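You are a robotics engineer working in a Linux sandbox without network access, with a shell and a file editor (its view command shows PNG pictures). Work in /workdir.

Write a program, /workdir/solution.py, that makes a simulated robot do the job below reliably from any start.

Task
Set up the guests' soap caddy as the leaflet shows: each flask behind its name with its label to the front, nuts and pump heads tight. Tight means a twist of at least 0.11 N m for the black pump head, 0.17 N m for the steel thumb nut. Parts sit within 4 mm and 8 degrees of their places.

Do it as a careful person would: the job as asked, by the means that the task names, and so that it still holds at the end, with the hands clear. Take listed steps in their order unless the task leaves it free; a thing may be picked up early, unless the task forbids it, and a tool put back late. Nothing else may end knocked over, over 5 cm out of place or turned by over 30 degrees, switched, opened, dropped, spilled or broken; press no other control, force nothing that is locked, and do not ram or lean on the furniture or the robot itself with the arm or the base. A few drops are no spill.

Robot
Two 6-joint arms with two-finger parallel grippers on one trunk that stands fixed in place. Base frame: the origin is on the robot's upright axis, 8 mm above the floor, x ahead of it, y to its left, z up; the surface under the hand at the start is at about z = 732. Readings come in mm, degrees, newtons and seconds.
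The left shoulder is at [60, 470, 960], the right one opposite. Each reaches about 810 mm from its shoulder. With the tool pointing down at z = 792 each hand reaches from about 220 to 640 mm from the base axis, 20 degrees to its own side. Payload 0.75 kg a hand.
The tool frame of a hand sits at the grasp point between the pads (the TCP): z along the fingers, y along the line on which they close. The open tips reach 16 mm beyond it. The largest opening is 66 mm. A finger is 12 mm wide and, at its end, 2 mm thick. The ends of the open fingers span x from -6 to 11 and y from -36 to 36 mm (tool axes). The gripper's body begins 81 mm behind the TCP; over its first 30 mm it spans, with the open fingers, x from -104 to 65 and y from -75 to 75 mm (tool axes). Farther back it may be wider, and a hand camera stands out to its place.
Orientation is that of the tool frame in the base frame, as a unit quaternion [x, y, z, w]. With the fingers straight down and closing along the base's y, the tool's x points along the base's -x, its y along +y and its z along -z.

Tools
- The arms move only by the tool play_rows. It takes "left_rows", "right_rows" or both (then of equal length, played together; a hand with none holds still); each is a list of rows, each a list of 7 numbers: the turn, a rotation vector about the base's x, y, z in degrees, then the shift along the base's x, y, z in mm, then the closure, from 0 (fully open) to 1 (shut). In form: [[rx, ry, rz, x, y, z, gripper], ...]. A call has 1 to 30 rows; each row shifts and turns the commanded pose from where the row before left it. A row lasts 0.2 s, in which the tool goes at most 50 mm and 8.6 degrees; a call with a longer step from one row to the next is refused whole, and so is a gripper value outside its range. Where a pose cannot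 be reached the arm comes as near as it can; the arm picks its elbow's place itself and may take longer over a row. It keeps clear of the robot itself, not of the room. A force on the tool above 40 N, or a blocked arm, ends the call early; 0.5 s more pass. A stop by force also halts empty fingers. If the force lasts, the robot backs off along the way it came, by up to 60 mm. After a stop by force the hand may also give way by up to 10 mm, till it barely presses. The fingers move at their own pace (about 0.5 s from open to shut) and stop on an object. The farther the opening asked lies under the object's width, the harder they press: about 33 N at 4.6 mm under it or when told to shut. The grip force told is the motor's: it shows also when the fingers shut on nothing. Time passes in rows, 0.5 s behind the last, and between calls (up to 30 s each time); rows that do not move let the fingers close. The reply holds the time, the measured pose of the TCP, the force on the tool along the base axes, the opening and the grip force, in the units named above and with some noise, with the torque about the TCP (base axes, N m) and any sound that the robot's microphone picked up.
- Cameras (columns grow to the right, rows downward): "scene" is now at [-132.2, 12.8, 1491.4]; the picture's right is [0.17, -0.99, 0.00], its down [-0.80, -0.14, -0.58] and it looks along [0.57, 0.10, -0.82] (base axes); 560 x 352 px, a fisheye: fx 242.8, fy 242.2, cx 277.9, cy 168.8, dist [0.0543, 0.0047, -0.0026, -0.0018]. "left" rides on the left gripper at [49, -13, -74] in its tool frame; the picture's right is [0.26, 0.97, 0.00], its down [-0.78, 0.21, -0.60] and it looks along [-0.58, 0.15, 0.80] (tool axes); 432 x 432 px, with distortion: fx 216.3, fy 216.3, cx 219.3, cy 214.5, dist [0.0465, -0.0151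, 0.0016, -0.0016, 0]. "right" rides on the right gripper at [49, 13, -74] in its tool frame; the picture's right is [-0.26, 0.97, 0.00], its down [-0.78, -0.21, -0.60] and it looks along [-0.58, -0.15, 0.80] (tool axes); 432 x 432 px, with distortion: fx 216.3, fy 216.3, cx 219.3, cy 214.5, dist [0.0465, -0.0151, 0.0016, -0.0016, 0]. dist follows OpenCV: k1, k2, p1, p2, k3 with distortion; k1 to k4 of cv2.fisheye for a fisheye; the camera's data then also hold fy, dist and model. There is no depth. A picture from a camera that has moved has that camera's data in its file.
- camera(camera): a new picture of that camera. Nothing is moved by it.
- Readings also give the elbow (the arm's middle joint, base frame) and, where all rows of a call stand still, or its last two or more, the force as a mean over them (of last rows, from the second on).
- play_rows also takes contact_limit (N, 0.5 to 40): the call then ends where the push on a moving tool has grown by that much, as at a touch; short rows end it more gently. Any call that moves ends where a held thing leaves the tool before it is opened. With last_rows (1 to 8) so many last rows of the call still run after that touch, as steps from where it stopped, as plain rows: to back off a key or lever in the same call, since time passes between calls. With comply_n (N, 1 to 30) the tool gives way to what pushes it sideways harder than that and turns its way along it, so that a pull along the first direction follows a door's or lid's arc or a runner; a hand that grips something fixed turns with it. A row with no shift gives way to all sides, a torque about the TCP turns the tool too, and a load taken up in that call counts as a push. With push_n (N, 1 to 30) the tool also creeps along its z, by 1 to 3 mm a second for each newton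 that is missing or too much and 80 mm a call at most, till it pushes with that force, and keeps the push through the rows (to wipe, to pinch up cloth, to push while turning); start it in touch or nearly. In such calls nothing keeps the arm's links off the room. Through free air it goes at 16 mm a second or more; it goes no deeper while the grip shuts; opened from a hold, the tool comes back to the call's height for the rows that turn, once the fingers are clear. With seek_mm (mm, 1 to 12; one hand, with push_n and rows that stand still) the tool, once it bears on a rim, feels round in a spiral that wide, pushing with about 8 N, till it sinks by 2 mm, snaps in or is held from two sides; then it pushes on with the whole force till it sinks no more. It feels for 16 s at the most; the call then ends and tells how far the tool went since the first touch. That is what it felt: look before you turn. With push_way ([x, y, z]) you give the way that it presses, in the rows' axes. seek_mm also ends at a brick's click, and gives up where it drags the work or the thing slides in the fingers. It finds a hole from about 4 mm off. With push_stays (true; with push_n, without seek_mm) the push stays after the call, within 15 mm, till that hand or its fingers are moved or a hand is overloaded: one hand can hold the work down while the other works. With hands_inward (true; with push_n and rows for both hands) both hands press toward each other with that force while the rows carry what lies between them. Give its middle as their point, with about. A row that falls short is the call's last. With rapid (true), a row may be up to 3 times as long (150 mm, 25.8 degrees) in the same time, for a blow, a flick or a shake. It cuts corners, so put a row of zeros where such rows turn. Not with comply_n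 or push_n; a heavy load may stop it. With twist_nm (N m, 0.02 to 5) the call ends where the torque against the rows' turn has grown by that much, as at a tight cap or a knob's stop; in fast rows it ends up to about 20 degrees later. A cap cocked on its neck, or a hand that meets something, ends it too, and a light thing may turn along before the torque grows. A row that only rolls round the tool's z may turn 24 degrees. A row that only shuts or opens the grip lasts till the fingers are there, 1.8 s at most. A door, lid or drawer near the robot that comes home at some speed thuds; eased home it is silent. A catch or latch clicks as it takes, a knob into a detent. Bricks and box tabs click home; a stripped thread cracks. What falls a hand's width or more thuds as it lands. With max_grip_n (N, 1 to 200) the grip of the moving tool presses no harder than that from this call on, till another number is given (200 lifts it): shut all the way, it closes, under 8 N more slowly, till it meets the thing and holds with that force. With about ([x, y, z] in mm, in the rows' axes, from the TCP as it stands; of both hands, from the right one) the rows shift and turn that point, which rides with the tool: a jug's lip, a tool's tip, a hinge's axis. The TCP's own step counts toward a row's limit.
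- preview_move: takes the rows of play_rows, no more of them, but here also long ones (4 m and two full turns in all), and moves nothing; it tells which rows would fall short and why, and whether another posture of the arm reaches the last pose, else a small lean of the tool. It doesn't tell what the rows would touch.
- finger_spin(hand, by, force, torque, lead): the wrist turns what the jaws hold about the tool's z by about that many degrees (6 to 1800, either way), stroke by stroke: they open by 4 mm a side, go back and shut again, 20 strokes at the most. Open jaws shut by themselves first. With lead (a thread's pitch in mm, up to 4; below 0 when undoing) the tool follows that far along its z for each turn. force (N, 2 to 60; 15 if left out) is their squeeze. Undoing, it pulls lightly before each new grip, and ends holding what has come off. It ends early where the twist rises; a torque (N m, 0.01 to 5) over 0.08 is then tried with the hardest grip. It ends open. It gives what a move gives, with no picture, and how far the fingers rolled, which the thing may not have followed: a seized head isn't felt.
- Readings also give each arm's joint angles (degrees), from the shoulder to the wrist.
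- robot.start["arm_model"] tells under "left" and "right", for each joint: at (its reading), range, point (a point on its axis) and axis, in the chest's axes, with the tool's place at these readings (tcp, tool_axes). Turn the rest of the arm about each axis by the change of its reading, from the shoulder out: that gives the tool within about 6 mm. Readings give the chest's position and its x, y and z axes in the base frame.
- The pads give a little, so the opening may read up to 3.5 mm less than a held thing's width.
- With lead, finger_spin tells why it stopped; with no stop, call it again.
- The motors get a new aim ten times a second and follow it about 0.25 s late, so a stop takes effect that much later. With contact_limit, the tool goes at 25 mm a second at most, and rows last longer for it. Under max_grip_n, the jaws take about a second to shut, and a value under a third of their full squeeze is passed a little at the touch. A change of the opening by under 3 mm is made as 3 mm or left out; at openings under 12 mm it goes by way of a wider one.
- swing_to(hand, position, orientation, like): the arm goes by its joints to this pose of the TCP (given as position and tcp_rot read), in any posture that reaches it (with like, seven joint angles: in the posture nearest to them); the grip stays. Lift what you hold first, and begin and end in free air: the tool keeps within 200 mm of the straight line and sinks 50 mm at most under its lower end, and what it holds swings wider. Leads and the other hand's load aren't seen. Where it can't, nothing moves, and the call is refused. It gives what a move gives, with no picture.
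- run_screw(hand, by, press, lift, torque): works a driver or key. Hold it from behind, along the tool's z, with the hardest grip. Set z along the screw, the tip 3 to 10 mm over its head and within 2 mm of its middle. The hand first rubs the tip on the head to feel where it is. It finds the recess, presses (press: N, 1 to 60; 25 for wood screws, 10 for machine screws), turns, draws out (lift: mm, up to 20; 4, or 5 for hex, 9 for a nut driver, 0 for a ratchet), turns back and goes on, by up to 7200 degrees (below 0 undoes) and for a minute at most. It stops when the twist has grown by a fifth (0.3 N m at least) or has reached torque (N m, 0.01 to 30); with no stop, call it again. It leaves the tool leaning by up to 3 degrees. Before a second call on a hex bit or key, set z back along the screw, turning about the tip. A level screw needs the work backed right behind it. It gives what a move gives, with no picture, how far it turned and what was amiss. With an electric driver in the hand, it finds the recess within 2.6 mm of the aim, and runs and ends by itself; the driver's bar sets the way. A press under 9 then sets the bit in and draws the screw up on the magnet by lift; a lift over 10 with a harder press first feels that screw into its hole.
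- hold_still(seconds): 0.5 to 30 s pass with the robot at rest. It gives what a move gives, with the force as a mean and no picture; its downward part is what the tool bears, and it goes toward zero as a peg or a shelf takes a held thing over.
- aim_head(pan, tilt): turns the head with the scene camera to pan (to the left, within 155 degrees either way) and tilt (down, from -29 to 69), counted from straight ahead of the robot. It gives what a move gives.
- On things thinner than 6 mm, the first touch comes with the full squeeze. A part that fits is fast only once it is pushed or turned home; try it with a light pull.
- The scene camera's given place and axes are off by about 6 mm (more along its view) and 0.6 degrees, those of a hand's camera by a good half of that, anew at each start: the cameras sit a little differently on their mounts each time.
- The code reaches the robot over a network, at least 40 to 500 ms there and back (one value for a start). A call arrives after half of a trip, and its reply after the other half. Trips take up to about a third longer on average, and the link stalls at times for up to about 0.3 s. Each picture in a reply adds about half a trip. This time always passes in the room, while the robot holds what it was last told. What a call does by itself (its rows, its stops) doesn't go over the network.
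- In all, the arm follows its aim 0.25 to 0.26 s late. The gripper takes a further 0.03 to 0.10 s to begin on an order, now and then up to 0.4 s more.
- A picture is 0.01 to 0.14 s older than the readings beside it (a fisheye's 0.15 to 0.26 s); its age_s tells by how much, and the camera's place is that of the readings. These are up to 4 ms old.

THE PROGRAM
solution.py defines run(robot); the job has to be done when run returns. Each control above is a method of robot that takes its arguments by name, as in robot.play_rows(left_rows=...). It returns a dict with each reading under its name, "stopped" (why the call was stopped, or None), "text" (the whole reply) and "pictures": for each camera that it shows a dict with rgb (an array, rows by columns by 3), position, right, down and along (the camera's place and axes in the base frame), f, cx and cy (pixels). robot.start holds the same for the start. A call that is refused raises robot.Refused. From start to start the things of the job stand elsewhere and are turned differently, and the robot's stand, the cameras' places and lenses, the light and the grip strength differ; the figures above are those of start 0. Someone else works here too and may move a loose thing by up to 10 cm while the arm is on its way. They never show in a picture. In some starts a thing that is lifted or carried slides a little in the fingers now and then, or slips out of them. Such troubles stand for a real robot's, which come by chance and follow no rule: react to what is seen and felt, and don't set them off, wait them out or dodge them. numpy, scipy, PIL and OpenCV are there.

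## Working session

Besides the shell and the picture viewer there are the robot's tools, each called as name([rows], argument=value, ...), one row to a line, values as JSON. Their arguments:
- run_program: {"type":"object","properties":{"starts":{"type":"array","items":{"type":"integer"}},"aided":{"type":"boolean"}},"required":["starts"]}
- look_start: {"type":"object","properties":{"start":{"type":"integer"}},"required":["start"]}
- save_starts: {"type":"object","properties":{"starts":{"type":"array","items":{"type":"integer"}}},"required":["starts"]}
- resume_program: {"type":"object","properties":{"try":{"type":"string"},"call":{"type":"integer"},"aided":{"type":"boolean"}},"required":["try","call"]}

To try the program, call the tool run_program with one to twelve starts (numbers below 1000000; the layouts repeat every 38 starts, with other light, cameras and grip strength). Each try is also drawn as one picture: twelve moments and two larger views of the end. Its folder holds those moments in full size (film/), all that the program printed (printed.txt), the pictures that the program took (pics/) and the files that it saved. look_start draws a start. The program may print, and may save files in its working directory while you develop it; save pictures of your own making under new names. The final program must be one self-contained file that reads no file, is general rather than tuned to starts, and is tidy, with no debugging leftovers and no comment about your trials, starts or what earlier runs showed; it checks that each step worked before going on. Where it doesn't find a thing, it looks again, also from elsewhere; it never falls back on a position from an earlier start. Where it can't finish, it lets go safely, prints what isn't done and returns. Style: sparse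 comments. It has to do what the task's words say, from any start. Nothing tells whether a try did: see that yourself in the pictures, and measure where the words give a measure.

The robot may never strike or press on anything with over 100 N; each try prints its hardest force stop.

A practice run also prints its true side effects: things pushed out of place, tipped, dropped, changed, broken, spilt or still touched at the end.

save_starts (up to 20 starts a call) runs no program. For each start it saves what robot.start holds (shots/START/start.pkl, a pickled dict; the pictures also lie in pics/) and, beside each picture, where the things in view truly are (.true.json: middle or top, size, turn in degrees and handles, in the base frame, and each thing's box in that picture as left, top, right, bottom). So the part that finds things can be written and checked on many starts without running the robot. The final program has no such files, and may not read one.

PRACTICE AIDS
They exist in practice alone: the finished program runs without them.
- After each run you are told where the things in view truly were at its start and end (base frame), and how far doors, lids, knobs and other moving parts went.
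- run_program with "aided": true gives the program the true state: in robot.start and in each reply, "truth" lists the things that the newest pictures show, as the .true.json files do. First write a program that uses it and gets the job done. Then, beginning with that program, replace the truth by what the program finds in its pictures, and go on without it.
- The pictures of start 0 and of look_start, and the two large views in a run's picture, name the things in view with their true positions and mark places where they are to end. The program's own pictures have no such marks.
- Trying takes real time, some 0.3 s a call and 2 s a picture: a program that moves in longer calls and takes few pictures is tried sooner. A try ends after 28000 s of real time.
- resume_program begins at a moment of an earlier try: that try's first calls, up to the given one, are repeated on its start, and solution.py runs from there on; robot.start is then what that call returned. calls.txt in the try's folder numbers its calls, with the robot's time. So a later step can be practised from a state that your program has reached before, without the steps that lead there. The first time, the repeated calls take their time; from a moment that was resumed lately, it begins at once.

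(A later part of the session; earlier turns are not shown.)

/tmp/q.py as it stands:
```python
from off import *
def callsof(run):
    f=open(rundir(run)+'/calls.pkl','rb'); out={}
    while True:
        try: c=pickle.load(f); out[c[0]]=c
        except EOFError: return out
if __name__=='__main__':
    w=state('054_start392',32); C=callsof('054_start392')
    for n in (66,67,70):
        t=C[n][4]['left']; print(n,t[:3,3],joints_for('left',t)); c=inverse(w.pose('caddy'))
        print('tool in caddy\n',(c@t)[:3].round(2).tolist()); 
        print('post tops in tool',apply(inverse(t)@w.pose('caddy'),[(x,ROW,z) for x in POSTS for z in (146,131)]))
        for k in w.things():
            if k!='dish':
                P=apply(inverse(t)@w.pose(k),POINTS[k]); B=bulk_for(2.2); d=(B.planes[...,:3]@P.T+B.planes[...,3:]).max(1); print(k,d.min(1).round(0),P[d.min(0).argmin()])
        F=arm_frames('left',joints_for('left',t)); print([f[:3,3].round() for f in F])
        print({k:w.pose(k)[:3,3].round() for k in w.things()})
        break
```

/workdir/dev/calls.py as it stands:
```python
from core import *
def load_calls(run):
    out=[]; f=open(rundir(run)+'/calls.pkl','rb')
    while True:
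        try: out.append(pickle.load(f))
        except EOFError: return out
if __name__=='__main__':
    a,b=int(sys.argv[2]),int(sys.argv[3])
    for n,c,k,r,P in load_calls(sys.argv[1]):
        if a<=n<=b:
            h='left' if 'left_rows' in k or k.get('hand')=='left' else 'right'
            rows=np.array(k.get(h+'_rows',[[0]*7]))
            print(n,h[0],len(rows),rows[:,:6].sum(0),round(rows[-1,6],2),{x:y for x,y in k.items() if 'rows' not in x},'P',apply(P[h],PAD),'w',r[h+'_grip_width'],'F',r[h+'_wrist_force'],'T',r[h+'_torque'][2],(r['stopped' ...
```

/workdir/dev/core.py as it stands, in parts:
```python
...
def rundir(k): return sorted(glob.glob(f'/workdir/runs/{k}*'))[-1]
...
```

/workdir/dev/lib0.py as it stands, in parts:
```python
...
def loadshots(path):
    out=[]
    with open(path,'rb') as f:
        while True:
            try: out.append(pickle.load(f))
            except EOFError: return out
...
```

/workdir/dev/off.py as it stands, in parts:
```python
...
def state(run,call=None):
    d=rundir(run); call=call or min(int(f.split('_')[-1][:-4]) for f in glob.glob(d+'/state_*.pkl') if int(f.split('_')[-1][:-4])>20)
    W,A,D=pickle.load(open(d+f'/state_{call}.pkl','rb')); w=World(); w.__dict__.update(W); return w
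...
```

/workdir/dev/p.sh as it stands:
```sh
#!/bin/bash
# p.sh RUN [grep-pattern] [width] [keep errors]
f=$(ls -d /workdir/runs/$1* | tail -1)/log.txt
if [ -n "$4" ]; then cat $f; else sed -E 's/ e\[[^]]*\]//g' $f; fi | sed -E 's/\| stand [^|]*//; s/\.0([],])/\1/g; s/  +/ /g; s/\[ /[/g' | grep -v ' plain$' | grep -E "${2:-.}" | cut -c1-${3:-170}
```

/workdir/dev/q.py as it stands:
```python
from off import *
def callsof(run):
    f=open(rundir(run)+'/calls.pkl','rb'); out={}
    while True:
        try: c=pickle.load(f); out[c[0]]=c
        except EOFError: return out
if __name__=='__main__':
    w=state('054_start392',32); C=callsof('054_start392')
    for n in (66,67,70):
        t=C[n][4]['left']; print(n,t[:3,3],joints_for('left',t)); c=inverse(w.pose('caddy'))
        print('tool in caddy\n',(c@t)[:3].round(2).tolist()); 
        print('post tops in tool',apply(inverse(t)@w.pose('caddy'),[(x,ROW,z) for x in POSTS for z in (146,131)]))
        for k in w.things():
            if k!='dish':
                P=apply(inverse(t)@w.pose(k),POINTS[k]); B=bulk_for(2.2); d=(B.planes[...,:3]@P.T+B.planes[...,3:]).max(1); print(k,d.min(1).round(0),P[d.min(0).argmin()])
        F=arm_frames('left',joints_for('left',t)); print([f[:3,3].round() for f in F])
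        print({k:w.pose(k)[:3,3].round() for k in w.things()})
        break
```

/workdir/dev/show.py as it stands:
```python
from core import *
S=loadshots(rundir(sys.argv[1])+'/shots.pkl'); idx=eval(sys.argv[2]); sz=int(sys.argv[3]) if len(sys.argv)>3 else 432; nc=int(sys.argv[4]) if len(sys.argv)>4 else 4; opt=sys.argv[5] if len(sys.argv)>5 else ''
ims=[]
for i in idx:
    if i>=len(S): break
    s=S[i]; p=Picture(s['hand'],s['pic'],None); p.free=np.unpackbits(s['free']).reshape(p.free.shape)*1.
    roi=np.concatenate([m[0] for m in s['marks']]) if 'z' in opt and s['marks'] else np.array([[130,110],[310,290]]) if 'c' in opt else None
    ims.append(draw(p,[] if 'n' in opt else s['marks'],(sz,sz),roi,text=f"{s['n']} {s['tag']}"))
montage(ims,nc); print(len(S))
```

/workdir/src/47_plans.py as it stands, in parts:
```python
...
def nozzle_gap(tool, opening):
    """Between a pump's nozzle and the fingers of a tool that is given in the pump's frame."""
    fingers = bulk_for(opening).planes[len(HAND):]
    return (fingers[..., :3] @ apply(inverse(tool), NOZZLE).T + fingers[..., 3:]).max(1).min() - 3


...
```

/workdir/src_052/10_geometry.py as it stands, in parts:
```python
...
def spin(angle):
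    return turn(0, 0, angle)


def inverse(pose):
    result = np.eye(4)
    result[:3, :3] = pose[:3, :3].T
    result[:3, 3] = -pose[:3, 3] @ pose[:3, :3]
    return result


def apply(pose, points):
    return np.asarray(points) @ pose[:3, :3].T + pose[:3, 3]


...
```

View /workdir/pics/m.png

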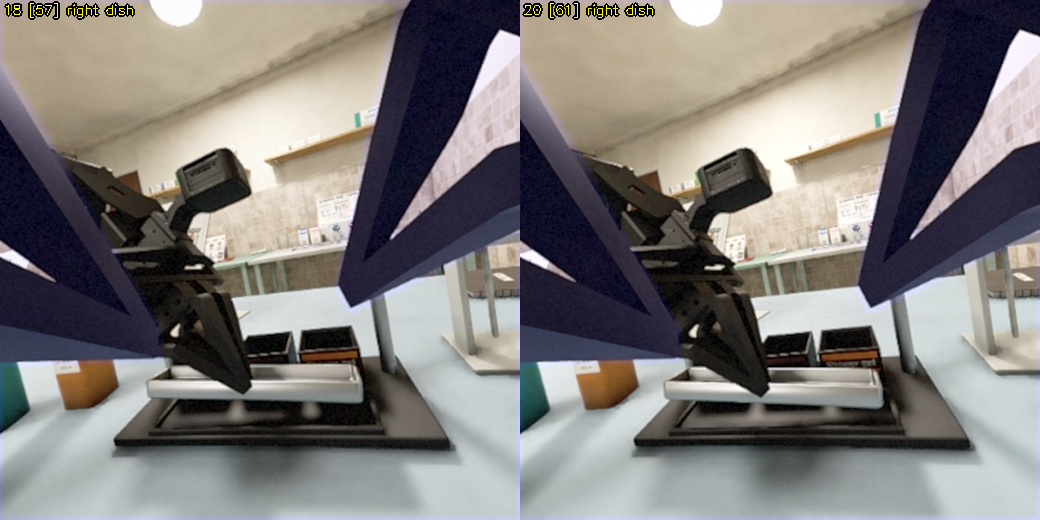

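```bash
cd /workdir; dev/p.sh 054_start392 . 190 e | grep -B9 -A1 'Setback at the \(left\|pump\)' | head -50; echo; dev/p.sh 054_start395 . 190 e | grep -m1 -B12 -A22 'Setback'
```

```text
#136 [550] left first 0.64/416/2.6 | plate 0.76/344/4.8 e[-179.7 0. -5.4 -2.3]
 [556] stroke first nut l20 w23.7 FIRM 37/14 sum 2435 Tz 0.12 g20 y[-94] F [1. -2. -4.] pad [1.4 0.4 14.8]
#137 [559] left first 0.65/414/2.4 | plate 0.75/341/4.8 e[-179.8 0.2 -5.9 -2.3]
 [564] stroke first nut l20 w23.3 FIRM 36/14 sum 2472 Tz 0.15 g20 y[-94] F [3. -3. -0.] pad [1.6 0.5 15.8]
#138 [567] left first 0.65/412/2.5 | plate 0.75/345/4.6 e[-179.9 0.2 -6.2 -2.3]
 [573] stroke first nut l20 w23.3 FIRM 36/14 sum 2508 Tz 0.12 g20 y[-93] F [-1. 1. -2.] pad [0.5 -0.9 16.3]
#139 [576] left plate 0.79/488/1.9 | first 0.69/252/3.2 e[86.8 -2. -5.7 0.5]
#140 [577] right stand 0.80/198/0.7 | first 0.00/0/0.0 e[86.8 -2. -5.7 0.5]
 [577] left first nut [-0.2 -0.4 179.9 -0.9 -3.9 -3.7]
Setback at the left thumb nut: the first nut does not sit right
** CHECKPOINT 577 t 1232.6 cpu 103 recover
--
#155 [634] left first 0.63/411/2.3 | plate 0.78/351/4.3 e[-179.3 0. -6.2 -1.9]
 [640] stroke first nut l20 w22.9 FIRM 36/14 sum 2653 Tz 0.10 g20 y[-92] F [1. -3. 1.] pad [1.2 0.6 18.4]
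#156 [643] left first 0.67/406/2.3 | plate 0.76/344/4.2 e[-179.3 0.1 -6.4 -1.9]
 [648] stroke first nut l20 w22.9 FIRM 36/14 sum 2689 Tz 0.14 g20 y[-92] F [-1. -0. -0.] pad [1.9 1.4 17.6]
#157 [651] left first 0.66/414/2.3 | plate 0.77/343/4.3 e[-179.3 0.1 -6.5 -1.9]
 [656] stroke first nut l20 w22.9 FIRM 36/14 sum 2726 Tz 0.11 g19 y[-91] F [-1. 0. -1.] pad [2. 1.8 17.6]
#158 [659] left plate 0.79/433/1.3 | first 0.67/249/3.2 e[88.1 -1.5 -5.6 1. ]
#159 [660] right stand 0.79/348/1.2 | first 0.00/0/0.0 e[88.1 -1.5 -5.6 1.1]
 [660] left first nut [-0.1 -1.3 179.5 -1.1 -3.5 -3.6]
Setback at the left thumb nut: the first nut does not sit right
** CHECKPOINT 660 t 1398.9 cpu 107 recover
--
 step [0.1 -0.5 -0.4 -7.7]
 step [0.1 0.7 0.5 -3.9]
 [938] lowered third pump [-1.1 -1.2 -0.6 0.7 -2.3 3.9] [-1.4, -2.7, 1.8] 31.1
#212 [940] right plate 0.68/594/2.1 | teal f 0.54/107/1.9 | pink f 0.46/263/2.5 | first 0.58/333/4.1 | third 0.54/415/3.1 e[0.1 -1. -8.5 -0.1]
 [940] down third pump [-1.3 -0.1 0.1 -0.4 -2.9 1.5] [2.9, 6.2, 1.2] 31.1
 [941] stroke third pump r52 w31.1 19/25 sum 19 Tz 0.17 g20 y[16] F [-7. -13. 1.] pad [0.3 0.4 13. ]
#213 [947] left plate 0.78/640/1.3 | third 0.60/308/2.9 e[-2.1 1.3 -9.5 -1.1]
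 [955] stroke third pump l38 w31.4 97/98 sum 116 Tz 0.13 g20 y[112] F [-11. 8. 3.] pad [-0.7 -0.1 13.8]
#214 [960] left plate 0.78/622/0.7 | third 0.63/304/3.6 e[-0.5 0.8 -9. -0.9]
Setback at the pump head on the teal flask: the left hand cannot reach so far
** CHECKPOINT 960 t 2101.9 cpu 119 recover

#93 [322] left caddy 0.67/250/2.0 e[-0.2 9.4 -2.5 -3.2] | plate 0.77/300/1.8 | teal f 0.75/258/2.7 | first 0.67/350/0.5 e[-23.1 12.9 -2.4 -1. ]
#94 [323] right caddy 0.78/115/1.4 e[-0.2 9.5 -2.5 -3.2] | plate 0.77/446/1.5 | teal f 0.50/222/1.6 | pink f 0.59/189/2.6 | orange 0.06/15/0.1 | first 0.44/81/1.5 e[-23.1 12.8 -2.3 -1.5]
#95 [325] left caddy 0.70/230/2.1 e[-0.2 9.5 -2.5 -3.2] | plate 0.77/298/0.6 | teal f 0.75/264/2.4 | first 0.66/346/0.2 e[-23.1 12.9 -2.6 -1.6]
#96 [326] right caddy 0.78/115/0.5 e[-0.1 9.5 -2.5 -3.2] | plate 0.77/447/1.0 | teal f 0.52/219/1.7 | pink f 0.61/186/2.1 | orange 0.00/15/0.0 | first 0.52/86/1.8 e[-23.1 12.7 -2.4 -2.1]
 step [0. 0.1 -0.7 -7.5]
 step [0.1 -1.2 0.6 -6.1]
 step [0. 2.3 -1.7 -3.8]
 step [0. 0.4 -0.3 -3.8]
 step [-0.1 -2.5 -0.8 -1.7]
 step [-0.1 -2.4 -0.9 -1.7]
 [332] lowered first nut [0.3 0.2 0.1 -0. 2.6 1.7] [4.8, -1, 10.9] 22.8
#97 [334] left caddy 0.23/150/3.5 e[-1.1 12.5 -2.5 -3.2] | plate 0.13/336/1.2 | teal f 0.30/220/4.7 | first 0.67/342/2.7 e[-27.2 12.5 -2.2 -2. ]
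Setback at the left thumb nut: the caddy is not where it was
** CHECKPOINT 334 t 525.7 cpu 103 recover
 choose first nut left [0.13, 0.13, 0.16, 0.11, 0.18, 0.15, -0.03, 0.15, 0.22, 0.22, 0.15] True [490. 119.1 935.9] e[-16.4 16. -11.9 11.9]
** CHECKPOINT 341 t 535.6 cpu 104 recovered
Setback at the left thumb nut: no grip takes the first nut to its place
** CHECKPOINT 341 t 535.6 cpu 105 recover
 choose first nut left [0.22, 0.23, 0.25, 0.23, 0.26, -0.04, 0.26, 0.14, 0.27, 0.26, 0.26] True [486.9 128.1 956.5] e[3.2 12.9 -2.9 17.5]
 choose third pump stand [-0.18, -0.17, -0.17, -0.19, -0.19, -0.2] False
 choose third pump table [-0.1, 0.02, -0.16, -0.18, -0.11, -0.09, -0.17, 0.14, -0.17, -0.11, 0.13] True [633. -381. 762.8] e[-97.2 -11. -18.1 -34.2]
 choose third pump table [0.14, 0.17, 0.11, 0.14, 0.11, 0.07, 0.1, 0.15, 0.17, 0.14] True [634.6 -381.6 761.1] e[-81.1 -9.4 -18.7 -35.9]
** CHECKPOINT 372 t 591.4 cpu 121 recovered
Setback at the right thumb nut: no grip takes the first nut to its place
** CHECKPOINT 372 t 591.4 cpu 123 recover
 choose first nut left [0.15, 0.12, 0.14, 0.12, 0.11, 0.09, 0.11, 0.08, -0.02, 0.13, 0.12] True [266.5 409.4 1092.8] e[1.3 11.5 -1.6 21.8]
** CHECKPOINT 380 t 621.6 cpu 124 recovered
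Setback at the right thumb nut: no grip takes the first nut to its place
** CHECKPOINT 380 t 621.6 cpu 126 recover
 choose first nut left [0.16, 0.14, 0.13, 0.13, 0.15, 0.11, 0.16, 0.07, -0.03, 0.14, 0.16] True [269.7 409.4 1091. ] e[-6.9 14.7 -1.6 21. ]
** CHECKPOINT 410 t 675.2 cpu 130 recovered
Setback at the right thumb nut: no grip takes the first nut to its place
** CHECKPOINT 410 t 675.2 cpu 131 recover
 choose first nut left [0.13, 0.13, 0.15, 0.11, 0.13, 0.1, -0.02, 0.07, -0.06, 0.14, 0.15] True [269.7 409.4 1092.9] e[-5.4 13.7 -2.6 21.9]
** CHECKPOINT 418 t 693.6 cpu 132 recovered
```

```bash
cd /workdir/dev; python3 show.py 054_start395 "[95,97,98,99,100,101]" 400 3 x; python3 calls.py 054_start395 326 342 | cut -c1-200; ../dev/p.sh 054_start396 . 190 e | grep -m1 -B10 -A3 'Setback'
```

```text
179
327 l 4 [  1.7   1.5   0.1   0.4   0.9 -22.9] 1.0 {} P [491.2 130.7 909.9] w 22.8 F [0.6, -0.4, 1.6] T 0.04 
328 l 3 [ 0.2  0.2  0.   0.  -0.5 -4.5] 1.0 {} P [492.3 129.6 908.5] w 22.8 F [1.6, -1.7, 2.0] T -0.02 
329 l 3 [ 0.2  0.6  0.1 -2.3  0.6 -0. ] 1.0 {} P [489.2 131.7 906.1] w 22.8 F [-8.4, 8.0, -2.4] T -0.01 
330 l 3 [-0.1 -0.6 -0.   3.1 -1.4 -4.7] 1.0 {} P [490.9 130.3 906.1] w 22.8 F [-5.8, 5.8, 3.8] T -0.02 
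331 l 3 [-0.2  0.3  0.1  1.1  0.7 -2.7] 1.0 {} P [493.8 130.8 904. ] w 22.8 F [-6.6, 5.5, 4.0] T -0.01 
332 l 3 [ 0.3  0.9 -0.3 -4.  -1.5 -2.5] 1.0 {} P [493.7 130.9 904. ] w 22.8 F [4.8, -1.0, 10.9] T -0.04 
333 l 6 [-2.2 -2.1 -0.1 -0.7 -2.1 41.2] 1.0 {} P [487.5 128.4 911.1] w 22.8 F [0.6, -0.5, -4.3] T 0.01 
335 l 3 [ 0.5  0.5  0.1  0.3  0.9 -7.1] 1.0 {} P [487.  128.  911.4] w 22.8 F [-1.9, 1.7, -3.3] T -0.02 
336 l 7 [-0.4 -0.6  0.  -0.9  0.7 32.1] 1.0 {} P [486.1 128.1 937.5] w 22.8 F [0.0, 0.5, -3.2] T -0.01 
338 r 3 [0. 0. 0. 0. 0. 0.] 0.0 {} P [ 419.3   28.5 1004.1] w 66.0 F [-5.0, -6.9, -1.3] T -0.02 
339 r 7 [  0.2   0.1  19.1  37.7 -27.4  23.7] 0.0 {} P [ 451.5    5.6 1030.2] w 66.0 F [-7.7, -6.6, -1.9] T -0.08 
341 r 3 [ 0.4 -0.5 -0.  -1.2 -0.6  6.1] 0.0 {} P [ 452.8    6.  1030.3] w 66.0 F [-4.4, -3.8, -2.6] T 0.01 
342 l 3 [ 0.4  0.6  0.   0.2  0.1 -7.1] 1.0 {} P [485.7 128.  939.5] w 22.8 F [-4.1, 3.6, -3.5] T -0.01 
#93 [306] left caddy 0.51/512/0.8 e[0.2 4.1 1.2 0.3] | plate 0.72/278/1.0 | teal f 0.73/195/1.3 | pink f 0.73/142/1.1 | orange 0.67/92/0.3 | second 0.65/136/0.4 e[5.9 4.5 1.3 0.5]
#94 [308] right caddy 0.49/75/1.3 e[0.2 4.1 1.3 0.3] | plate 0.72/402/1.2 | teal f 0.59/323/1.2 | second 0.73/226/0.4 e[5.1 4.6 1. 0.3]
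#95 [309] left caddy 0.49/516/1.0 e[0.2 4.1 1.2 0.3] | plate 0.70/262/1.0 | teal f 0.73/192/1.2 | pink f 0.76/136/0.8 | orange 0.66/90/0.3 | second 0.66/141/0.4 e[5.1 4.7 0.9 0.3]
 step [-0.4 0.9 0.8 -8.8]
 step [0.1 -0.7 0.7 -6.3]
 step [0. 0.4 0.3 -5.8]
 step [-0.1 0.2 -0.7 -3.8]
 step [0.1 -0. -0.1 0.2]
 [314] lowered second nut [-0.6 -0.3 -0.1 -0.1 0. -0.2] [-4.6, -6.3, 2.5] 22.5
#96 [316] right caddy 0.80/55/0.7 e[0.5 -0.6 0.7 0.3] | plate 0.13/485/2.3 | teal f 0.23/352/3.6 | second 0.62/228/2.3 e[3. 4.4 1.4 -0.1]
Setback at the left thumb nut: the caddy is not where it was
** CHECKPOINT 316 t 497.0 cpu 90 recover
 choose second nut right [0.23, 0.23, 0.19, 0.22, 0.18, 0.14, 0.11, 0.12, 0.12, 0.23, 0.23] True [423.6 79.6 899.7] e[2.7 4.6 0.6 -0.3]
** CHECKPOINT 323 t 505.5 cpu 92 recovered
```

View /workdir/pics/m.png

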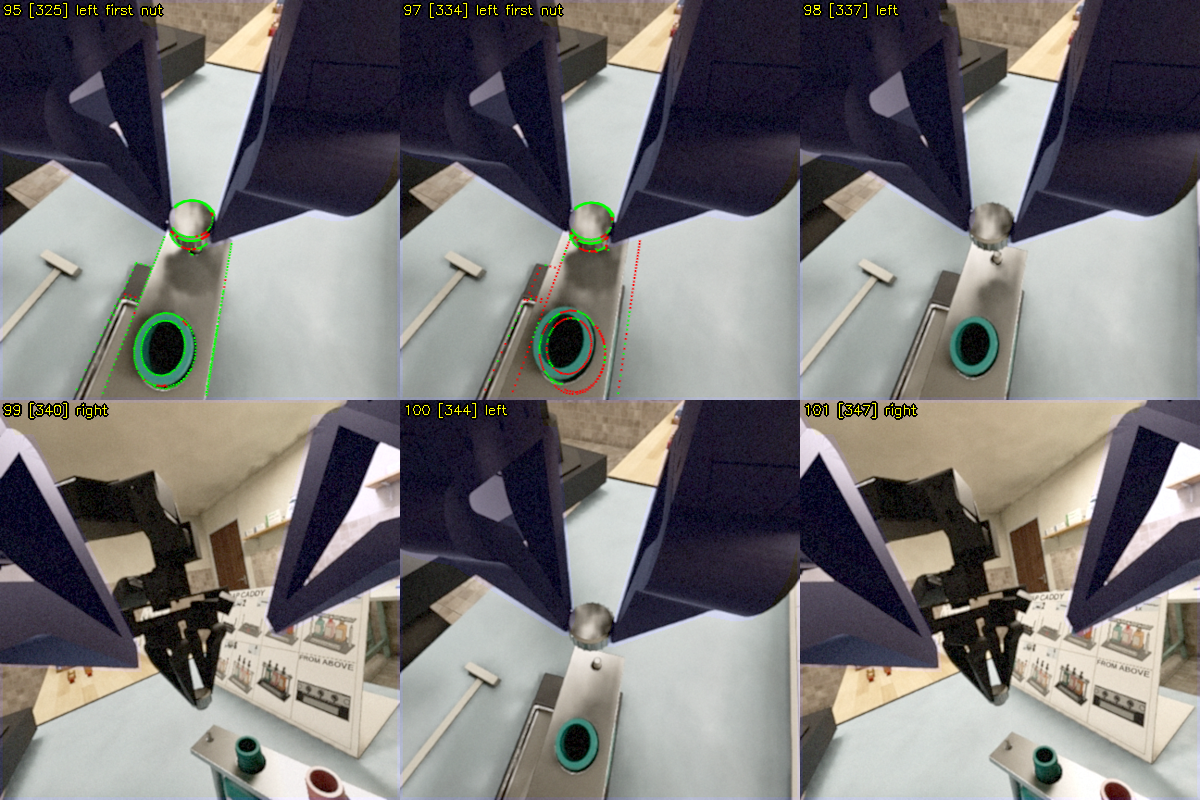

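```bash
cd /workdir/dev; ./p.sh 054_start399 . 170 e | awk '/== \[32\]/,/== \[131\]/' | grep -v choose | head -56; python3 calls.py 054_start392 955 961 | cut -c1-200;
```

```text
== [32] dish left lean -20 w1.5 to caddy cost 7.2 [0. -31.1 10. ] 0 True
#11 [35] left dish 0.83/458/2.1 e[0.3 3.5 1.1 -4.6]
#12 [37] left dish 0.82/466/1.1 e[0.5 3.5 1. -4.5]
#13 [39] left dish 0.80/510/1.0 e[0.4 3.2 0.9 -4.6]
#14 [45] left dish 0.77/324/3.3 e[-0. 3.5 -0. -4.2]
Setback at the drip dish: the left hand cannot reach so far
** CHECKPOINT 45 t 110.5 cpu 72 recover
** CHECKPOINT 52 t 125.3 cpu 73 recovered
== [52] dish left lean -20 w1.5 to caddy cost 1.1 [0. -31.1 10. ] 0 True
Setback at the drip dish: the left hand cannot reach so far
** CHECKPOINT 53 t 130.7 cpu 74 recover
Setback at the drip dish: no clear way for the left hand
** CHECKPOINT 60 t 144.9 cpu 76 recover
** CHECKPOINT 67 t 155.1 cpu 77 recovered
== [67] dish left lean -20 w1.5 to caddy cost 1.8 [0. -31.1 10. ] 0 True
Setback at the drip dish: the left hand cannot reach so far
** CHECKPOINT 68 t 160.5 cpu 78 recover
#23 [77] left dish 0.82/324/2.0 e[-0.2 6.3 1.1 -0.5]
#24 [79] left dish 0.84/324/2.0 e[-0.1 6.5 1.1 -1.1]
 step [0. 1. -0.4 -9.5]
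 step [0.1 -0.9 0.3 -8.1]
 step [-0.1 -0.2 0.3 -4.8]
 step [0. 0.1 -0. -2.6]
 step [-0.1 -0.2 -0.1 -1.9]
 [84] lowered dish [0. -0.2 0.1 0.2 0.1 1.9] [-2.7, 0.2, 11.1] 1.9
** CHECKPOINT 112 t 244.0 cpu 85 recovered
== [112] dish left lean -20 w1.5 to caddy cost 7.3 [0. -31.1 10. ] 0 True
#36 [115] left dish 0.80/456/2.5 e[1. 4.8 0.6 -2.5]
#37 [117] left dish 0.83/465/0.4 e[0.9 4.8 0.5 -2.5]
#38 [119] left dish 0.83/506/0.5 e[0.8 4.8 0.6 -2.5]
#39 [124] left dish 0.85/326/2.3 e[-0.4 4.6 -0.2 -3.7]
Setback at the drip dish: the left hand cannot reach so far
** CHECKPOINT 124 t 268.8 cpu 88 recover
** CHECKPOINT 131 t 284.3 cpu 90 recovered
== [131] dish left lean -20 w1.5 to table cost 5.7 [410. 80. 0.] -90 False
955 l 16 [  7.4   2.3 -97.5   2.5   6.9 -37.8] 1.0 {'twist_nm': 0.12} P [510.3  -4.5 897.6] w 31.4 F [-10.8, 8.1, 3.0] T 0.13 
956 l 3 [0. 0. 0. 0. 0. 0.] 0.33 {} P [509.2  -3.9 891.7] w 44.4 F [-12.9, 9.2, -1.7] T 0.11 
957 l 9 [-1.  -1.9  0.3 -2.5 40.5 70.8] 0.33 {} P [507.4  34.6 941.2] w 44.4 F [6.4, -5.1, -2.1] T 0.11 
958 l 3 [0. 0. 0. 0. 0. 0.] 0.33 {} P [507.4  34.6 941.2] w 44.4 F [5.2, -5.2, -1.7] T 0.06 
959 l 28 [ 13.7 -20.8 103.  -29.8 -50.6 -15.9] 0.33 {} P [479.   -8.9 938.9] w 44.4 F [-4.4, 8.2, -0.4] T 0.02 
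961 l 3 [-0.4 -0.2  0.1  0.   1.   6.7] 0.33 {} P [479.8  -9.2 941.6] w 44.4 F [-5.8, 10.7, -2.3] T -0.09 
```

```bash
cd /workdir/dev; ./p.sh 054_start396 . 190 e | awk '/== \[609\]/,/== \[769\]/' | grep -v '^ step' | head -36;  python3 calls.py 054_start396 640 648 | cut -c1-200;
```

```text
== [609] third pump right lean 38 w31.5 to teal flask cost 1.6 [0. 0. 134.] 3 True
#141 [612] right stand 0.66/584/2.0 | third 0.67/316/2.0 e[1.2 6.1 0.1 0.7]
#142 [614] right stand 0.61/526/0.7 | third 0.64/339/0.6 e[1.1 6.2 0.1 0.7]
#143 [617] right stand 0.59/549/1.3 | third 0.65/423/0.8 e[1. 6. 0. 0.6]
#144 [621] right stand 0.78/81/2.3 | third 0.67/548/1.0 e[0.7 5.6 -0.7 0.5]
#145 [623] right plate 0.78/171/1.4 | teal f 0.63/56/3.0 | pink f 0.79/130/1.4 | orange 0.74/63/0.3 | third 0.73/555/1.1 e[1.1 5.9 0.8 0.8]
#146 [627] right plate 0.78/207/1.4 | teal f 0.72/66/1.8 | pink f 0.79/128/1.3 | orange 0.74/54/0.2 | third 0.72/555/0.2 e[1.5 5.7 0.7 0.9]
#147 [629] right plate 0.78/649/1.0 | teal f 0.58/282/2.3 | pink f 0.60/348/2.6 | orange 0.76/46/0.8 | second 0.48/330/3.6 | caddy 0.67/40/0.8 e[-0.2 4.6 0.7 0.7] | third 0.68/368/0.4 e[1.7 
#148 [631] right plate 0.77/663/1.0 | teal f 0.37/272/2.7 | pink f 0.61/402/2.7 | orange 0.74/42/0.4 | second 0.54/314/2.4 | caddy 0.64/105/0.9 e[-0.2 4.5 0.7 0.7] | third 0.60/306/0.4 e[1.3
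 [638] lowered third pump [-0.9 -1.1 -0.1 0.2 -1.3 1.6] [-2, -4.3, 0.3] 30.9
#149 [640] right plate 0.74/641/1.1 | teal f 0.32/249/4.7 | pink f 0.61/494/3.7 | orange 0.69/32/0.2 | second 0.53/318/0.8 | caddy 0.62/200/2.2 e[-0.2 4.4 0.7 0.7] | third 0.60/342/2.1 e[1.9
 [640] down third pump [1. -0. 0.4 -0.1 0.6 1.1] [4.3, 9.6, 3.3] 30.9
 [641] stroke third pump r38 w30.9 25/25 sum 25 Tz 0.18 g24 y[21] F [-6. -14. -1.] pad [-0.2 -0.3 16.5]
!! [643] play_rows stopped in row 9 (right hand): the arm was blocked (hand on something outside); the commanded pose is now the measured one []
#150 [648] left plate 0.04/600/0.8 | third 0.03/242/1.0 e[0.3 27.7 12.8 -0.3]
Setback at the pump head on the teal flask: the third pump is not where it was
** CHECKPOINT 648 t 1237.1 cpu 110 recover
** CHECKPOINT 676 t 1285.6 cpu 112 recovered
#162 [679] left plate 0.74/645/2.5 | third 0.76/232/2.3 e[0.3 4.9 1.5 3.3]
 [686] stroke third pump l10 w31.2 135/135 sum 159 Tz 0.05 g24 y[161] F [-9. 9. 2.] pad [-1.1 0.4 15.9]
#163 [691] left plate 0.70/524/1.4 | third 0.71/244/3.3 e[0.7 5.8 0.9 1.5]
 [696] stroke third pump l10 w30.9 165/165 sum 324 Tz 0.09 g24 y[-35] F [-9. 9. 3.] pad [-1.8 1.1 14.2]
#164 [701] left plate 0.71/521/0.8 | third 0.74/196/2.8 e[-2.4 5.3 0.7 0.9]
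 [706] stroke third pump l10 w31.2 165/165 sum 489 Tz 0.10 g24 y[129] F [-9. 10. 3.] pad [0.4 -0.8 13.4]
#165 [711] left plate 0.72/510/0.5 | third 0.75/238/3.4 e[0.7 4.7 0.4 1.7]
 [717] stroke third pump l10 w30.9 165/165 sum 654 Tz 0.08 g24 y[-67] F [-8. 9. 2.] pad [0. 0.7 14.7]
#166 [723] left plate 0.80/285/2.8 | third 0.67/201/3.9 e[-1.4 5.3 0.9 1.4]
 [730] stroke third pump l0 w31.5 53/66 sum 707 STOP Tz -0.05 g24 y[-13] F [8. -9. 7.] pad [0.8 -1.5 15.1]
#167 [735] left plate 0.78/503/1.2 | third 0.73/198/3.2 e[0.8 5. 0.7 1.8]
 [739] stroke third pump l0 w31.5 FIRM 13/14 sum 720 Tz 0.22 g24 y[-1] F [7. -6. 11.] pad [-0. 0.9 11.2]
#168 [744] left plate 0.76/534/0.6 | third 0.75/214/2.7 e[1.3 5. 0.5 1.6]
 [751] stroke third pump l0 w31.5 FIRM 3/14 sum 723 STOP Tz 0.09 g24 y[0] F [-6. 7. -0.] pad [-0.1 -0.1 17.5]
#169 [756] left plate 0.78/586/0.7 | third 0.72/204/2.3 e[1. 4.7 0.9 1.5]
 [765] stroke third pump l0 w31.2 FIRM 1/14 sum 724 STOP Tz -0.01 g24 y[0] F [-3. 3. -0.] pad [-0.3 1. 10.8]
#170 [768] left plate 0.77/551/0.4 | third 0.80/174/2.3 e[0.8 4.1 0.4 3.5]
#171 [769] right plate 0.66/34/0.6 | third 0.00/0/0.0 e[0.8 4. 0.3 3.5]
641 r 6 [ -3.8   2.  -22.9  -4.5   4.  -16.9] 1.0 {'twist_nm': 0.12} P [425.5  28.  891.5] w 30.9 F [-5.6, -14.5, -0.9] T 0.18 
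642 r 3 [0. 0. 0. 0. 0. 0.] 0.33 {} P [425.3  27.6 891.3] w 43.8 F [-5.0, -11.8, 0.1] T 0.12 
643 r 9 [  2.3  -1.5   0.1 -13.1 -29.3  83.6] 0.33 {} P [406.3   6.3 901.5] w 44.4 F [3.1, 6.6, -1.0] T -0.09 stopped in row 9 (right hand): the arm was blocked
644 r 30 [   9.3   31.4   14.  -105.7 -364.7  229.4] 0.33 {} P [ 308.  -369.5 1132.4] w 43.8 F [5.3, 2.8, 5.1] T -0.06 
645 r 6 [  7.1   1.6   0.9 -37.  -35.6 -33.5] 0.33 {} P [ 266.4 -409.2 1099.5] w 43.8 F [5.3, 2.2, 4.3] T -0.03 
646 l 3 [0. 0. 0. 0. 0. 0.] 0.33 {} P [ 264.5  412.3 1087.1] w 43.8 F [-0.3, 0.3, -0.4] T 0.01 
647 l 22 [   1.7   -3.4   11.9  153.6 -383.8 -145.1] 0.33 {} P [421.5  23.7 935.6] w 43.8 F [-8.0, 10.7, -3.3] T -0.03 
```

```bash
cd /workdir/dev; python3 show.py 054_start396 "[143,144,149]" 420 3 n; cat > q2.py <<'E'
from q import *
w=state('054_start396',648); C=callsof('054_start396')
S=loadshots(rundir('054_start396')+'/shots.pkl'); P=S[149]['poses']; p=P['third pump']@spin(-25)
for n in (641,642,643):
    t=C[n][4]['right']; print(n,apply(inverse(t)@p,NOZZLE[[0,-1]]),'head',apply(inverse(t)@p,(0,0,42)),'collar',apply(inverse(t)@p,(0,0,7)),nozzle_gap(inverse(p)@t,44))
print(np.array(C[643][2]['right_rows']))
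print({k:v for k,v in C[643][3].items() if 'right' in k or k=='stopped'})
E
python3 q2.py
```

```text
204
641 [[ -3.8  -0.3 -20. ]
 [ 10.6  -0.2 -27.6]] head [-12.6  -0.3 -11.8] collar [ 9.1  0.  15.7] 22.501402845591997
642 [[ -3.9   0.1 -20.2]
 [ 10.5   0.1 -27.7]] head [-12.7   0.1 -11.9] collar [ 9.   0.5 15.5] 22.668387032039945
643 [[ -7.8  25.4  -6.7]
 [  6.6  26.  -14.2]] head [-16.7  25.2   1.5] collar [ 4.7 27.8 29. ] -3.905892950617403
[[  1.9  -1.5   0.3   2.2   1.   24.3   0.3]
 [ -0.   -0.   -0.3  -4.9 -10.4   6.5   0.3]
 [ -0.   -0.   -0.3  -4.9 -10.4   6.5   0.3]
 [  0.2   0.    0.   -1.   -1.3   9.2   0.3]
 [  0.2   0.    0.   -1.   -1.3   9.2   0.3]
 [  0.    0.    0.1  -1.7  -3.3  14.1   0.3]
 [  0.    0.    0.1  -1.8  -3.7  13.7   0.3]
 [  0.    0.    0.    0.    0.    0.    0.3]
 [  0.    0.    0.    0.    0.    0.    0.3]]
{'stopped': 'stopped in row 9 (right hand): the arm was blocked (hand on something outside); the commanded pose is now the measured one', 'right_position': [400.6, -3.7, 903.3], 'right_tcp_rot': [0.118, 0.951, -0.097, 0.269], 'right_wrist_force': [3.1, 6.6, -1.0], 'right_mean force': [10.84, 25.82, -13.63], 'right_torque': [-0.18, 0.04, -0.09], 'right_grip_width': 44.4, 'right_grip_force': 1.9, 'right_joint angles': [64.8, 51.3, 0.0, 44.5, -33.2, 86.0, 81.8], 'right_elbow': [176.0, -224.0, 1101.1], "right joints allow a turn about the tool's z of": [90.0, -250.0], 'stopped in row 9 (right hand)': 'the arm was blocked (hand on something outside); the commanded pose is now the measured one'}
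```

View /workdir/pics/m.png

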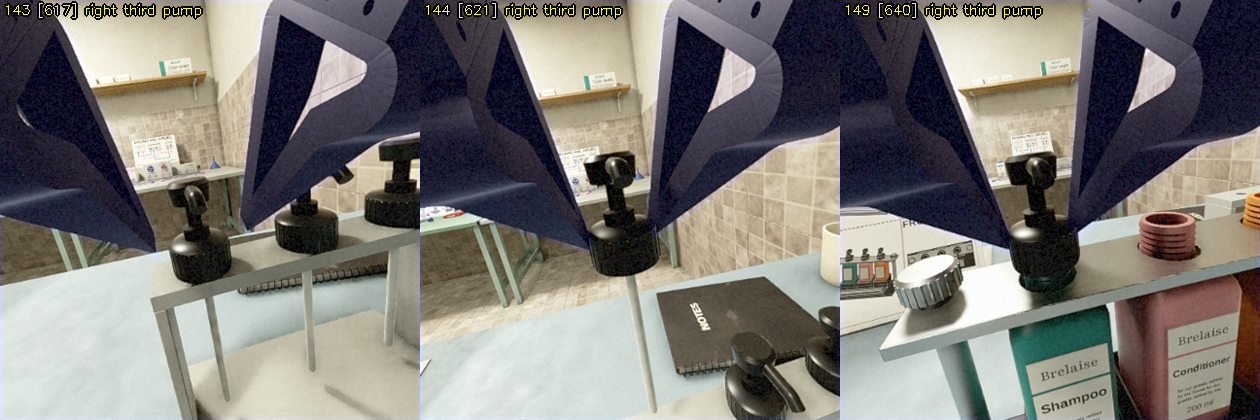

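```bash
cd /workdir/dev; grep -m1 'out of reach' ../runs/054_start393/log.txt | cut -c1-600; ./p.sh 054_start393 . 150 e | awk '/== \[208\]/,/== \[608\]/' | grep -v '^ step\|^#.*right\|out of reach' | sed -E 's/\| (teal|pink|orange)[^|]*//g' | grep -v '^#1[0-9][0-9] .*left caddy' | head -70;  python3 calls.py 054_start393 214 224 | cut -c1-150;
```

```text
!! [216] play_rows None ["left hand out of reach, approached as far as the arm can: row 1 (row 1: the arm would meet the robot's body; short by 16.0 mm and 0.0 degrees)"]
== [208] plate left lean 0 w42 to caddy cost 10.8 [0. 25.2 131. ] 0 True
#65 [213] left caddy 0.44/155/2.8 e[-1. 4.7 -1.8 -2.8] | plate 0.76/864/1.4 e[179.6 2.7 -0.4 -2.6]
#66 [215] left caddy 0.39/130/1.1 e[-1. 4.8 -1.8 -2.8] | plate 0.77/893/0.6 e[179.6 2.6 -0.6 -2.7]
#67 [219] left caddy 0.36/85/2.3 e[-1. 4.8 -1.8 -2.8] | plate 0.75/931/0.8 e[179.6 2.4 -0.5 -2.7]
Setback at the lock plate: the grip missed the plate
** CHECKPOINT 228 t 355.4 cpu 84 recover
** CHECKPOINT 256 t 400.8 cpu 87 recovered
== [256] plate left lean 10 w42 to caddy cost 11.3 [0. 25.2 131. ] 0 True
#79 [259] left plate 0.77/793/1.5 e[179.6 3.6 -0.5 -2. ]
#80 [262] left plate 0.76/826/0.6 e[179.7 3.3 -0.5 -2. ]
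#81 [265] left plate 0.69/897/1.1 e[179.5 3.5 0.1 -2. ]
#82 [274] left plate 0.73/914/1.1 e[179.5 2.9 -0.1 -2.6]
#83 [279] left caddy 0.35/645/5.0 e[-0.9 4.8 -2.1 -2.3] | plate 0.65/1088/1.8 e[179.6
#85 [282] left caddy 0.23/680/3.8 e[-0.9 5. -2. -2.3] | plate 0.65/1122/0.9 e[179.1 5
#87 [285] left caddy 0.24/650/3.9 e[-0.8 5.1 -2.1 -2.4] | plate 0.64/1125/0.6 e[179. 
 [295] lowered plate [-0.5 0.7 0.1 -0.3 -0.5 11.4] [-2.4, 3.2, 0.2] 41.2
#89 [302] left caddy 0.21/640/2.7 e[-0.8 5. -2. -2.3] | plate 0.65/965/1.1 e[178.9 6
Setback at the lock plate: the caddy is not where it was
** CHECKPOINT 302 t 466.6 cpu 91 recover
 choose plate left [0.24, 0.24, 0.25, -0.11, 0.22, -0.06, -0.12, -0.09, -0.08, 0.24, 0.24] True [425.7 29.6 888. ] e[179.6 5.7 -1.4 -2. ]
** CHECKPOINT 308 t 475.0 cpu 93 recovered
== [308] plate left lean 10 w42 to rest cost 4.7 [0. -18. 14.] 0 False
#92 [312] left plate 0.75/970/1.7 e[179.6 4.5 -1.2 -1.4]
#93 [314] left plate 0.70/989/1.4 e[179.2 3.5 -0.6 -2.4]
 [321] lowered plate [-0.1 0.1 0. -0.5 0.1 -0.4] [-1.3, 5, 9.7] 41.2
#94 [325] left caddy 0.66/200/3.4 e[1.2 8.6 -5.1 -2.3] | plate 0.78/798/0.7 e[179.8 6.3 -0.8 -0.1]
== [325] plate left lean 10 w42 to caddy cost 1.0 [0. 25.2 131. ] 180 True
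#95 [328] left caddy 0.31/335/1.6 e[1.2 8.5 -5.1 -2.3] | plate 0.77/778/2.7 e[179.6 4.7 -0.9 -0.9]
#96 [330] left caddy 0.37/235/2.2 e[1.2 8.5 -5. -2.3] | plate 0.76/820/0.7 e[179.6 5. -1.2 -1.1]
#97 [333] left caddy 0.38/145/1.8 e[1.2 8.5 -5. -2.3] | plate 0.78/907/1.0 e[179.6 4.8 -1.4 -1.1]
#98 [339] left caddy 0.37/190/1.8 e[1.2 8.5 -5. -2.2] | plate 0.80/896/2.0 e[179.4 4.9 -1.4 -1.8]
#99 [343] left caddy 0.39/455/4.1 e[1.1 8. -5. -2.1] | plate 0.63/997/1.7 e[179.1 7.4 
 [360] lowered plate [-0.1 0.6 -0. 1. -0.2 20.4] [-2.5, 1, 6.4] 41.2
 [375] lowered plate [-0.2 0.4 0.4 0.7 1. 20.5] [0.7, 0.1, 6.9] 41.2
 [386] lowered plate [-0.3 0.5 -0.4 -0.2 -0.9 20.5] [-5.6, 8.3, 0.1] 41.2
 [401] lowered plate [-0. 0.5 0.2 1. 3.1 20.7] [-3.1, 5.3, 2.5] 41.2
 [416] lowered plate [-1.4 2.4 0.3 -1.6 -0.6 14.2] [5.1, -4.7, 9.7] 41.2
 [429] lowered plate [1. -1.3 -0.5 2.9 -0.6 18. ] [-7.7, 10, 5.6] 41.2
 [444] lowered plate [-2.3 4. 0. -0.3 2.6 19.2] [-6.9, 8.5, 4] 41.2
 [456] lowered plate [0.8 -1.4 0.5 -1.1 -2.5 19.1] [-2.4, 4.4, 6.3] 41.2
 [469] lowered plate [-0.5 0.9 -0.2 3.8 1.2 14.1] [4, -6.2, 13.7] 41.2
 [479] lowered plate [-0.5 0.7 -0.1 -1.7 1.7 20.6] [-3.6, 6.7, 3.3] 41.2
Setback at the lock plate: the plate does not go into its place
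** CHECKPOINT 482 t 686.7 cpu 103 recover
 choose plate left [0.26, 0.26, 0.26, -0.11, -0.09, -0.12, -0.1, -0.16, -0.13, 0.26, 0.26] True [424.6 35.8 931.8] e[179.6 6.6 -4.2 -2.2]
 [499] lowered plate [-0.2 -0.4 0. -0.1 -0.2 0.2] [-3.9, 2, 12.6] 41.2
** CHECKPOINT 527 t 763.6 cpu 109 recovered
== [527] plate left lean 10 w42 to caddy cost 8.1 [0. 25.2 131. ] 0 True
!! [541] play_rows stopped in row 24 (left hand): the held thing left the tool; the commanded pose is now the measured one []
Setback at the lock plate: stopped in row 24 (left hand): the held thing left the tool; the commanded pose is now the measured one
** CHECKPOINT 541 t 788.9 cpu 110 recover
 choose plate caddy [-0.11] False
 choose plate table [0.35, 0.35] True [505.9 101.1 737.5] e[-0. 4.9 -1.9 -1.5]
** CHECKPOINT 569 t 837.8 cpu 124 recovered
== [569] plate left lean -38 w42 to caddy cost 11.6 [0. 25.2 131. ] 180 True
 [599] lowered plate [-0.5 1. 0.1 0.1 0.5 10.5] [-1.5, 2.1, 0.9] 41.2
 [603] down plate [0.2 0.1 0.1 0. -0.5 -0.8] [-2.4, 2.1, 3.6] 41.2
 [608] left plate [0.3 -0.3 179.8 -0.1 -0.3 -0.7]
** CHECKPOINT 608 t 899.0 cpu 128 done lock plate
== [608] first nut right lean 45 w23 to caddy cost 1.4 [-112. 25.2 143. ] -120 True
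214 l 3 [ 0.1 -0.7 -0.4 -2.2  0.  -6.8] 0.2 {} P [226.4  39.7 799.8] w 53.2 F [1.1, -1.1, 2.1] T -0.03 
216 l 3 [  0.1   0.7  -0.   -4.9  -1.1 -26.7] 0.2 {} P [224.9  40.5 787.6] w 53.2 F [-0.1, 1.1, 2.6] T -0.03 
217 l 3 [ -0.5   0.3   0.   -2.7  -1.9 -14.6] 0.2 {} P [224.3  40.3 787.5] w 53.2 F [-0.2, 0.5, 1.9] T -0.06 
218 l 3 [ -0.6   0.3   0.   -2.2  -1.7 -14.5] 0.2 {} P [224.3  40.3 787.5] w 53.2 F [0.5, 0.5, 2.2] T -0.04 
220 l 4 [ -0.6   0.4  -0.1  -5.   -1.2 -34.4] 0.2 {} P [224.2  40.3 787.7] w 53.2 F [0.5, 1.0, 2.1] T -0.05 
221 l 4 [ -0.7   0.4  -0.1  -5.2  -1.4 -34.4] 0.2 {} P [224.2  40.3 787.7] w 53.2 F [0.9, 0.1, 3.0] T -0.07 
222 l 4 [ -0.7   0.4  -0.1  -5.2  -1.4 -34.4] 0.2 {} P [224.2  40.3 787.7] w 53.2 F [0.0, 0.5, 2.7] T -0.02 
223 l 4 [ -0.7   0.4  -0.1  -5.2  -1.4 -34.4] 0.2 {} P [224.2  40.3 787.7] w 53.2 F [1.0, 0.2, 2.7] T 0.01 
224 l 4 [ -0.7   0.4  -0.1  -5.2  -1.4 -34.4] 0.2 {} P [224.2  40.3 787.7] w 53.2 F [0.2, 0.8, 2.8] T -0.01 
```

```bash
cd /workdir/dev; ./p.sh 054_start393 . 150 e | awk '/== \[76\]/,/== \[308\]/' | grep -E 'caddy 0|^==' | sed -E 's/\|.*//' | awk '{printf "%s%s",$0,(NR%2?"   ":"\n")}' | cut -c1-150; python3 show.py 054_start393 "[85,86,99,100]" 520 2 x
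```

```text
== [76] orange flask left lean 30 w23 to caddy cost 0.6 [62. 25.2 10. ] 0 True   #23 [81] left caddy 0.56/593/2.1 e[-0.9 3.9 -2.9 -1.4] 
#24 [83] left caddy 0.59/588/1.1 e[-0.8 3.9 -3. -1.5]    #25 [85] left caddy 0.59/564/1.3 e[-0.7 3.9 -3. -1.6] 
#26 [90] left caddy 0.58/502/1.0 e[-0.7 3.9 -3.1 -1.6]    #27 [94] left caddy 0.62/75/0.7 e[-0.7 3.9 -2.9 -1.6] 
#28 [95] right caddy 0.47/1195/2.5 e[-0.7 4. -2.9 -2.1]    #29 [98] left caddy 0.59/90/0.8 e[-0.7 4. -2.7 -2.2] 
#30 [99] right caddy 0.45/1100/1.3 e[-0.7 4. -2.7 -2.3]    #31 [100] left caddy 0.63/90/1.2 e[-0.7 4. -2.7 -2.3] 
#32 [101] right caddy 0.47/1230/0.9 e[-0.7 4.1 -2.7 -2.4]    #33 [113] left caddy 0.52/320/2.6 e[-0.7 4. -2.6 -2.5] 
#34 [114] right caddy 0.48/1205/0.9 e[-0.7 4. -2.6 -2.6]    #35 [118] left caddy 0.54/295/1.0 e[-0.8 4.5 -2.5 -2.6] 
#36 [119] right caddy 0.52/1090/1.8 e[-0.8 4.3 -2.7 -2.6]    == [119] pink flask left lean 10 w23 to caddy cost 0.1 [0. 25.2 10. ] 0 True
#37 [123] left caddy 0.50/626/2.1 e[-0.8 4.5 -2.8 -2.5]    #38 [125] left caddy 0.49/655/0.9 e[-0.8 4.5 -2.9 -2.6] 
#39 [127] left caddy 0.52/693/0.9 e[-0.8 4.5 -2.9 -2.6]    #40 [131] left caddy 0.52/615/0.5 e[-0.8 4.5 -2.9 -2.6] 
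#41 [136] left caddy 0.53/935/1.8 e[-0.8 4.5 -2.7 -2.7]    #42 [137] right caddy 0.61/1045/2.1 e[-0.7 4.6 -2.6 -3. ] 
#43 [139] left caddy 0.43/975/0.9 e[-0.7 4.5 -2.6 -3. ]    #44 [140] right caddy 0.56/970/1.6 e[-0.7 4.5 -2.6 -3. ] 
#45 [141] left caddy 0.45/970/0.6 e[-0.7 4.5 -2.6 -3. ]    #46 [142] right caddy 0.57/945/1.2 e[-0.7 4.5 -2.6 -3. ] 
#47 [154] left caddy 0.39/1085/1.7 e[-0.7 4.5 -2.6 -3. ]    #48 [155] right caddy 0.55/980/1.2 e[-0.7 4.5 -2.6 -3. ] 
#49 [159] left caddy 0.44/1045/0.7 e[-0.7 4.8 -2.8 -3. ]    #50 [160] right caddy 0.55/970/1.6 e[-0.7 4.5 -2.8 -3. ] 
== [160] teal flask left lean 0 w23 to caddy cost 0.0 [-62. 25.2 10. ] 0 True   #52 [166] left caddy 0.81/31/0.4 e[-0.7 4.4 -2.8 -2.9] 
#53 [169] left caddy 0.62/51/0.7 e[-0.7 4.4 -2.7 -2.9]    #55 [178] left caddy 0.48/745/2.0 e[-0.8 4.5 -2.5 -2.8] 
#56 [179] right caddy 0.61/900/1.9 e[-0.9 4.4 -2.3 -2.9]    #57 [181] left caddy 0.46/760/1.2 e[-0.9 4.4 -2.2 -2.9] 
#58 [182] right caddy 0.54/830/0.9 e[-0.9 4.4 -2.2 -2.9]    #59 [187] left caddy 0.54/670/1.5 e[-0.9 4.4 -2.1 -2.9] 
#60 [188] right caddy 0.56/800/0.8 e[-0.9 4.3 -2.1 -2.9]    #61 [202] left caddy 0.43/780/1.4 e[-0.9 4.3 -2.1 -2.9] 
#62 [203] right caddy 0.52/855/1.0 e[-0.9 4.3 -2.1 -2.9]    #63 [207] left caddy 0.54/925/1.6 e[-1. 4.5 -2.2 -2.9] 
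#64 [208] right caddy 0.56/820/1.3 e[-1.1 4.4 -1.9 -2.9]    == [208] plate left lean 0 w42 to caddy cost 10.8 [0. 25.2 131. ] 0 True
#65 [213] left caddy 0.44/155/2.8 e[-1. 4.7 -1.8 -2.8]    #66 [215] left caddy 0.39/130/1.1 e[-1. 4.8 -1.8 -2.8] 
#67 [219] left caddy 0.36/85/2.3 e[-1. 4.8 -1.8 -2.8]    == [256] plate left lean 10 w42 to caddy cost 11.3 [0. 25.2 131. ] 0 True
#83 [279] left caddy 0.35/645/5.0 e[-0.9 4.8 -2.1 -2.3]    #84 [280] right caddy 0.71/300/0.7 e[-0.9 4.9 -2. -2.3] 
#85 [282] left caddy 0.23/680/3.8 e[-0.9 5. -2. -2.3]    #86 [283] right caddy 0.72/285/1.5 e[-0.8 5. -2.1 -2.3] 
#87 [285] left caddy 0.24/650/3.9 e[-0.8 5.1 -2.1 -2.4]    #88 [286] right caddy 0.69/280/1.3 e[-0.8 5.1 -2.1 -2.4] 
#89 [302] left caddy 0.21/640/2.7 e[-0.8 5. -2. -2.3]    == [308] plate left lean 10 w42 to rest cost 4.7 [0. -18. 14.] 0 False
282
```

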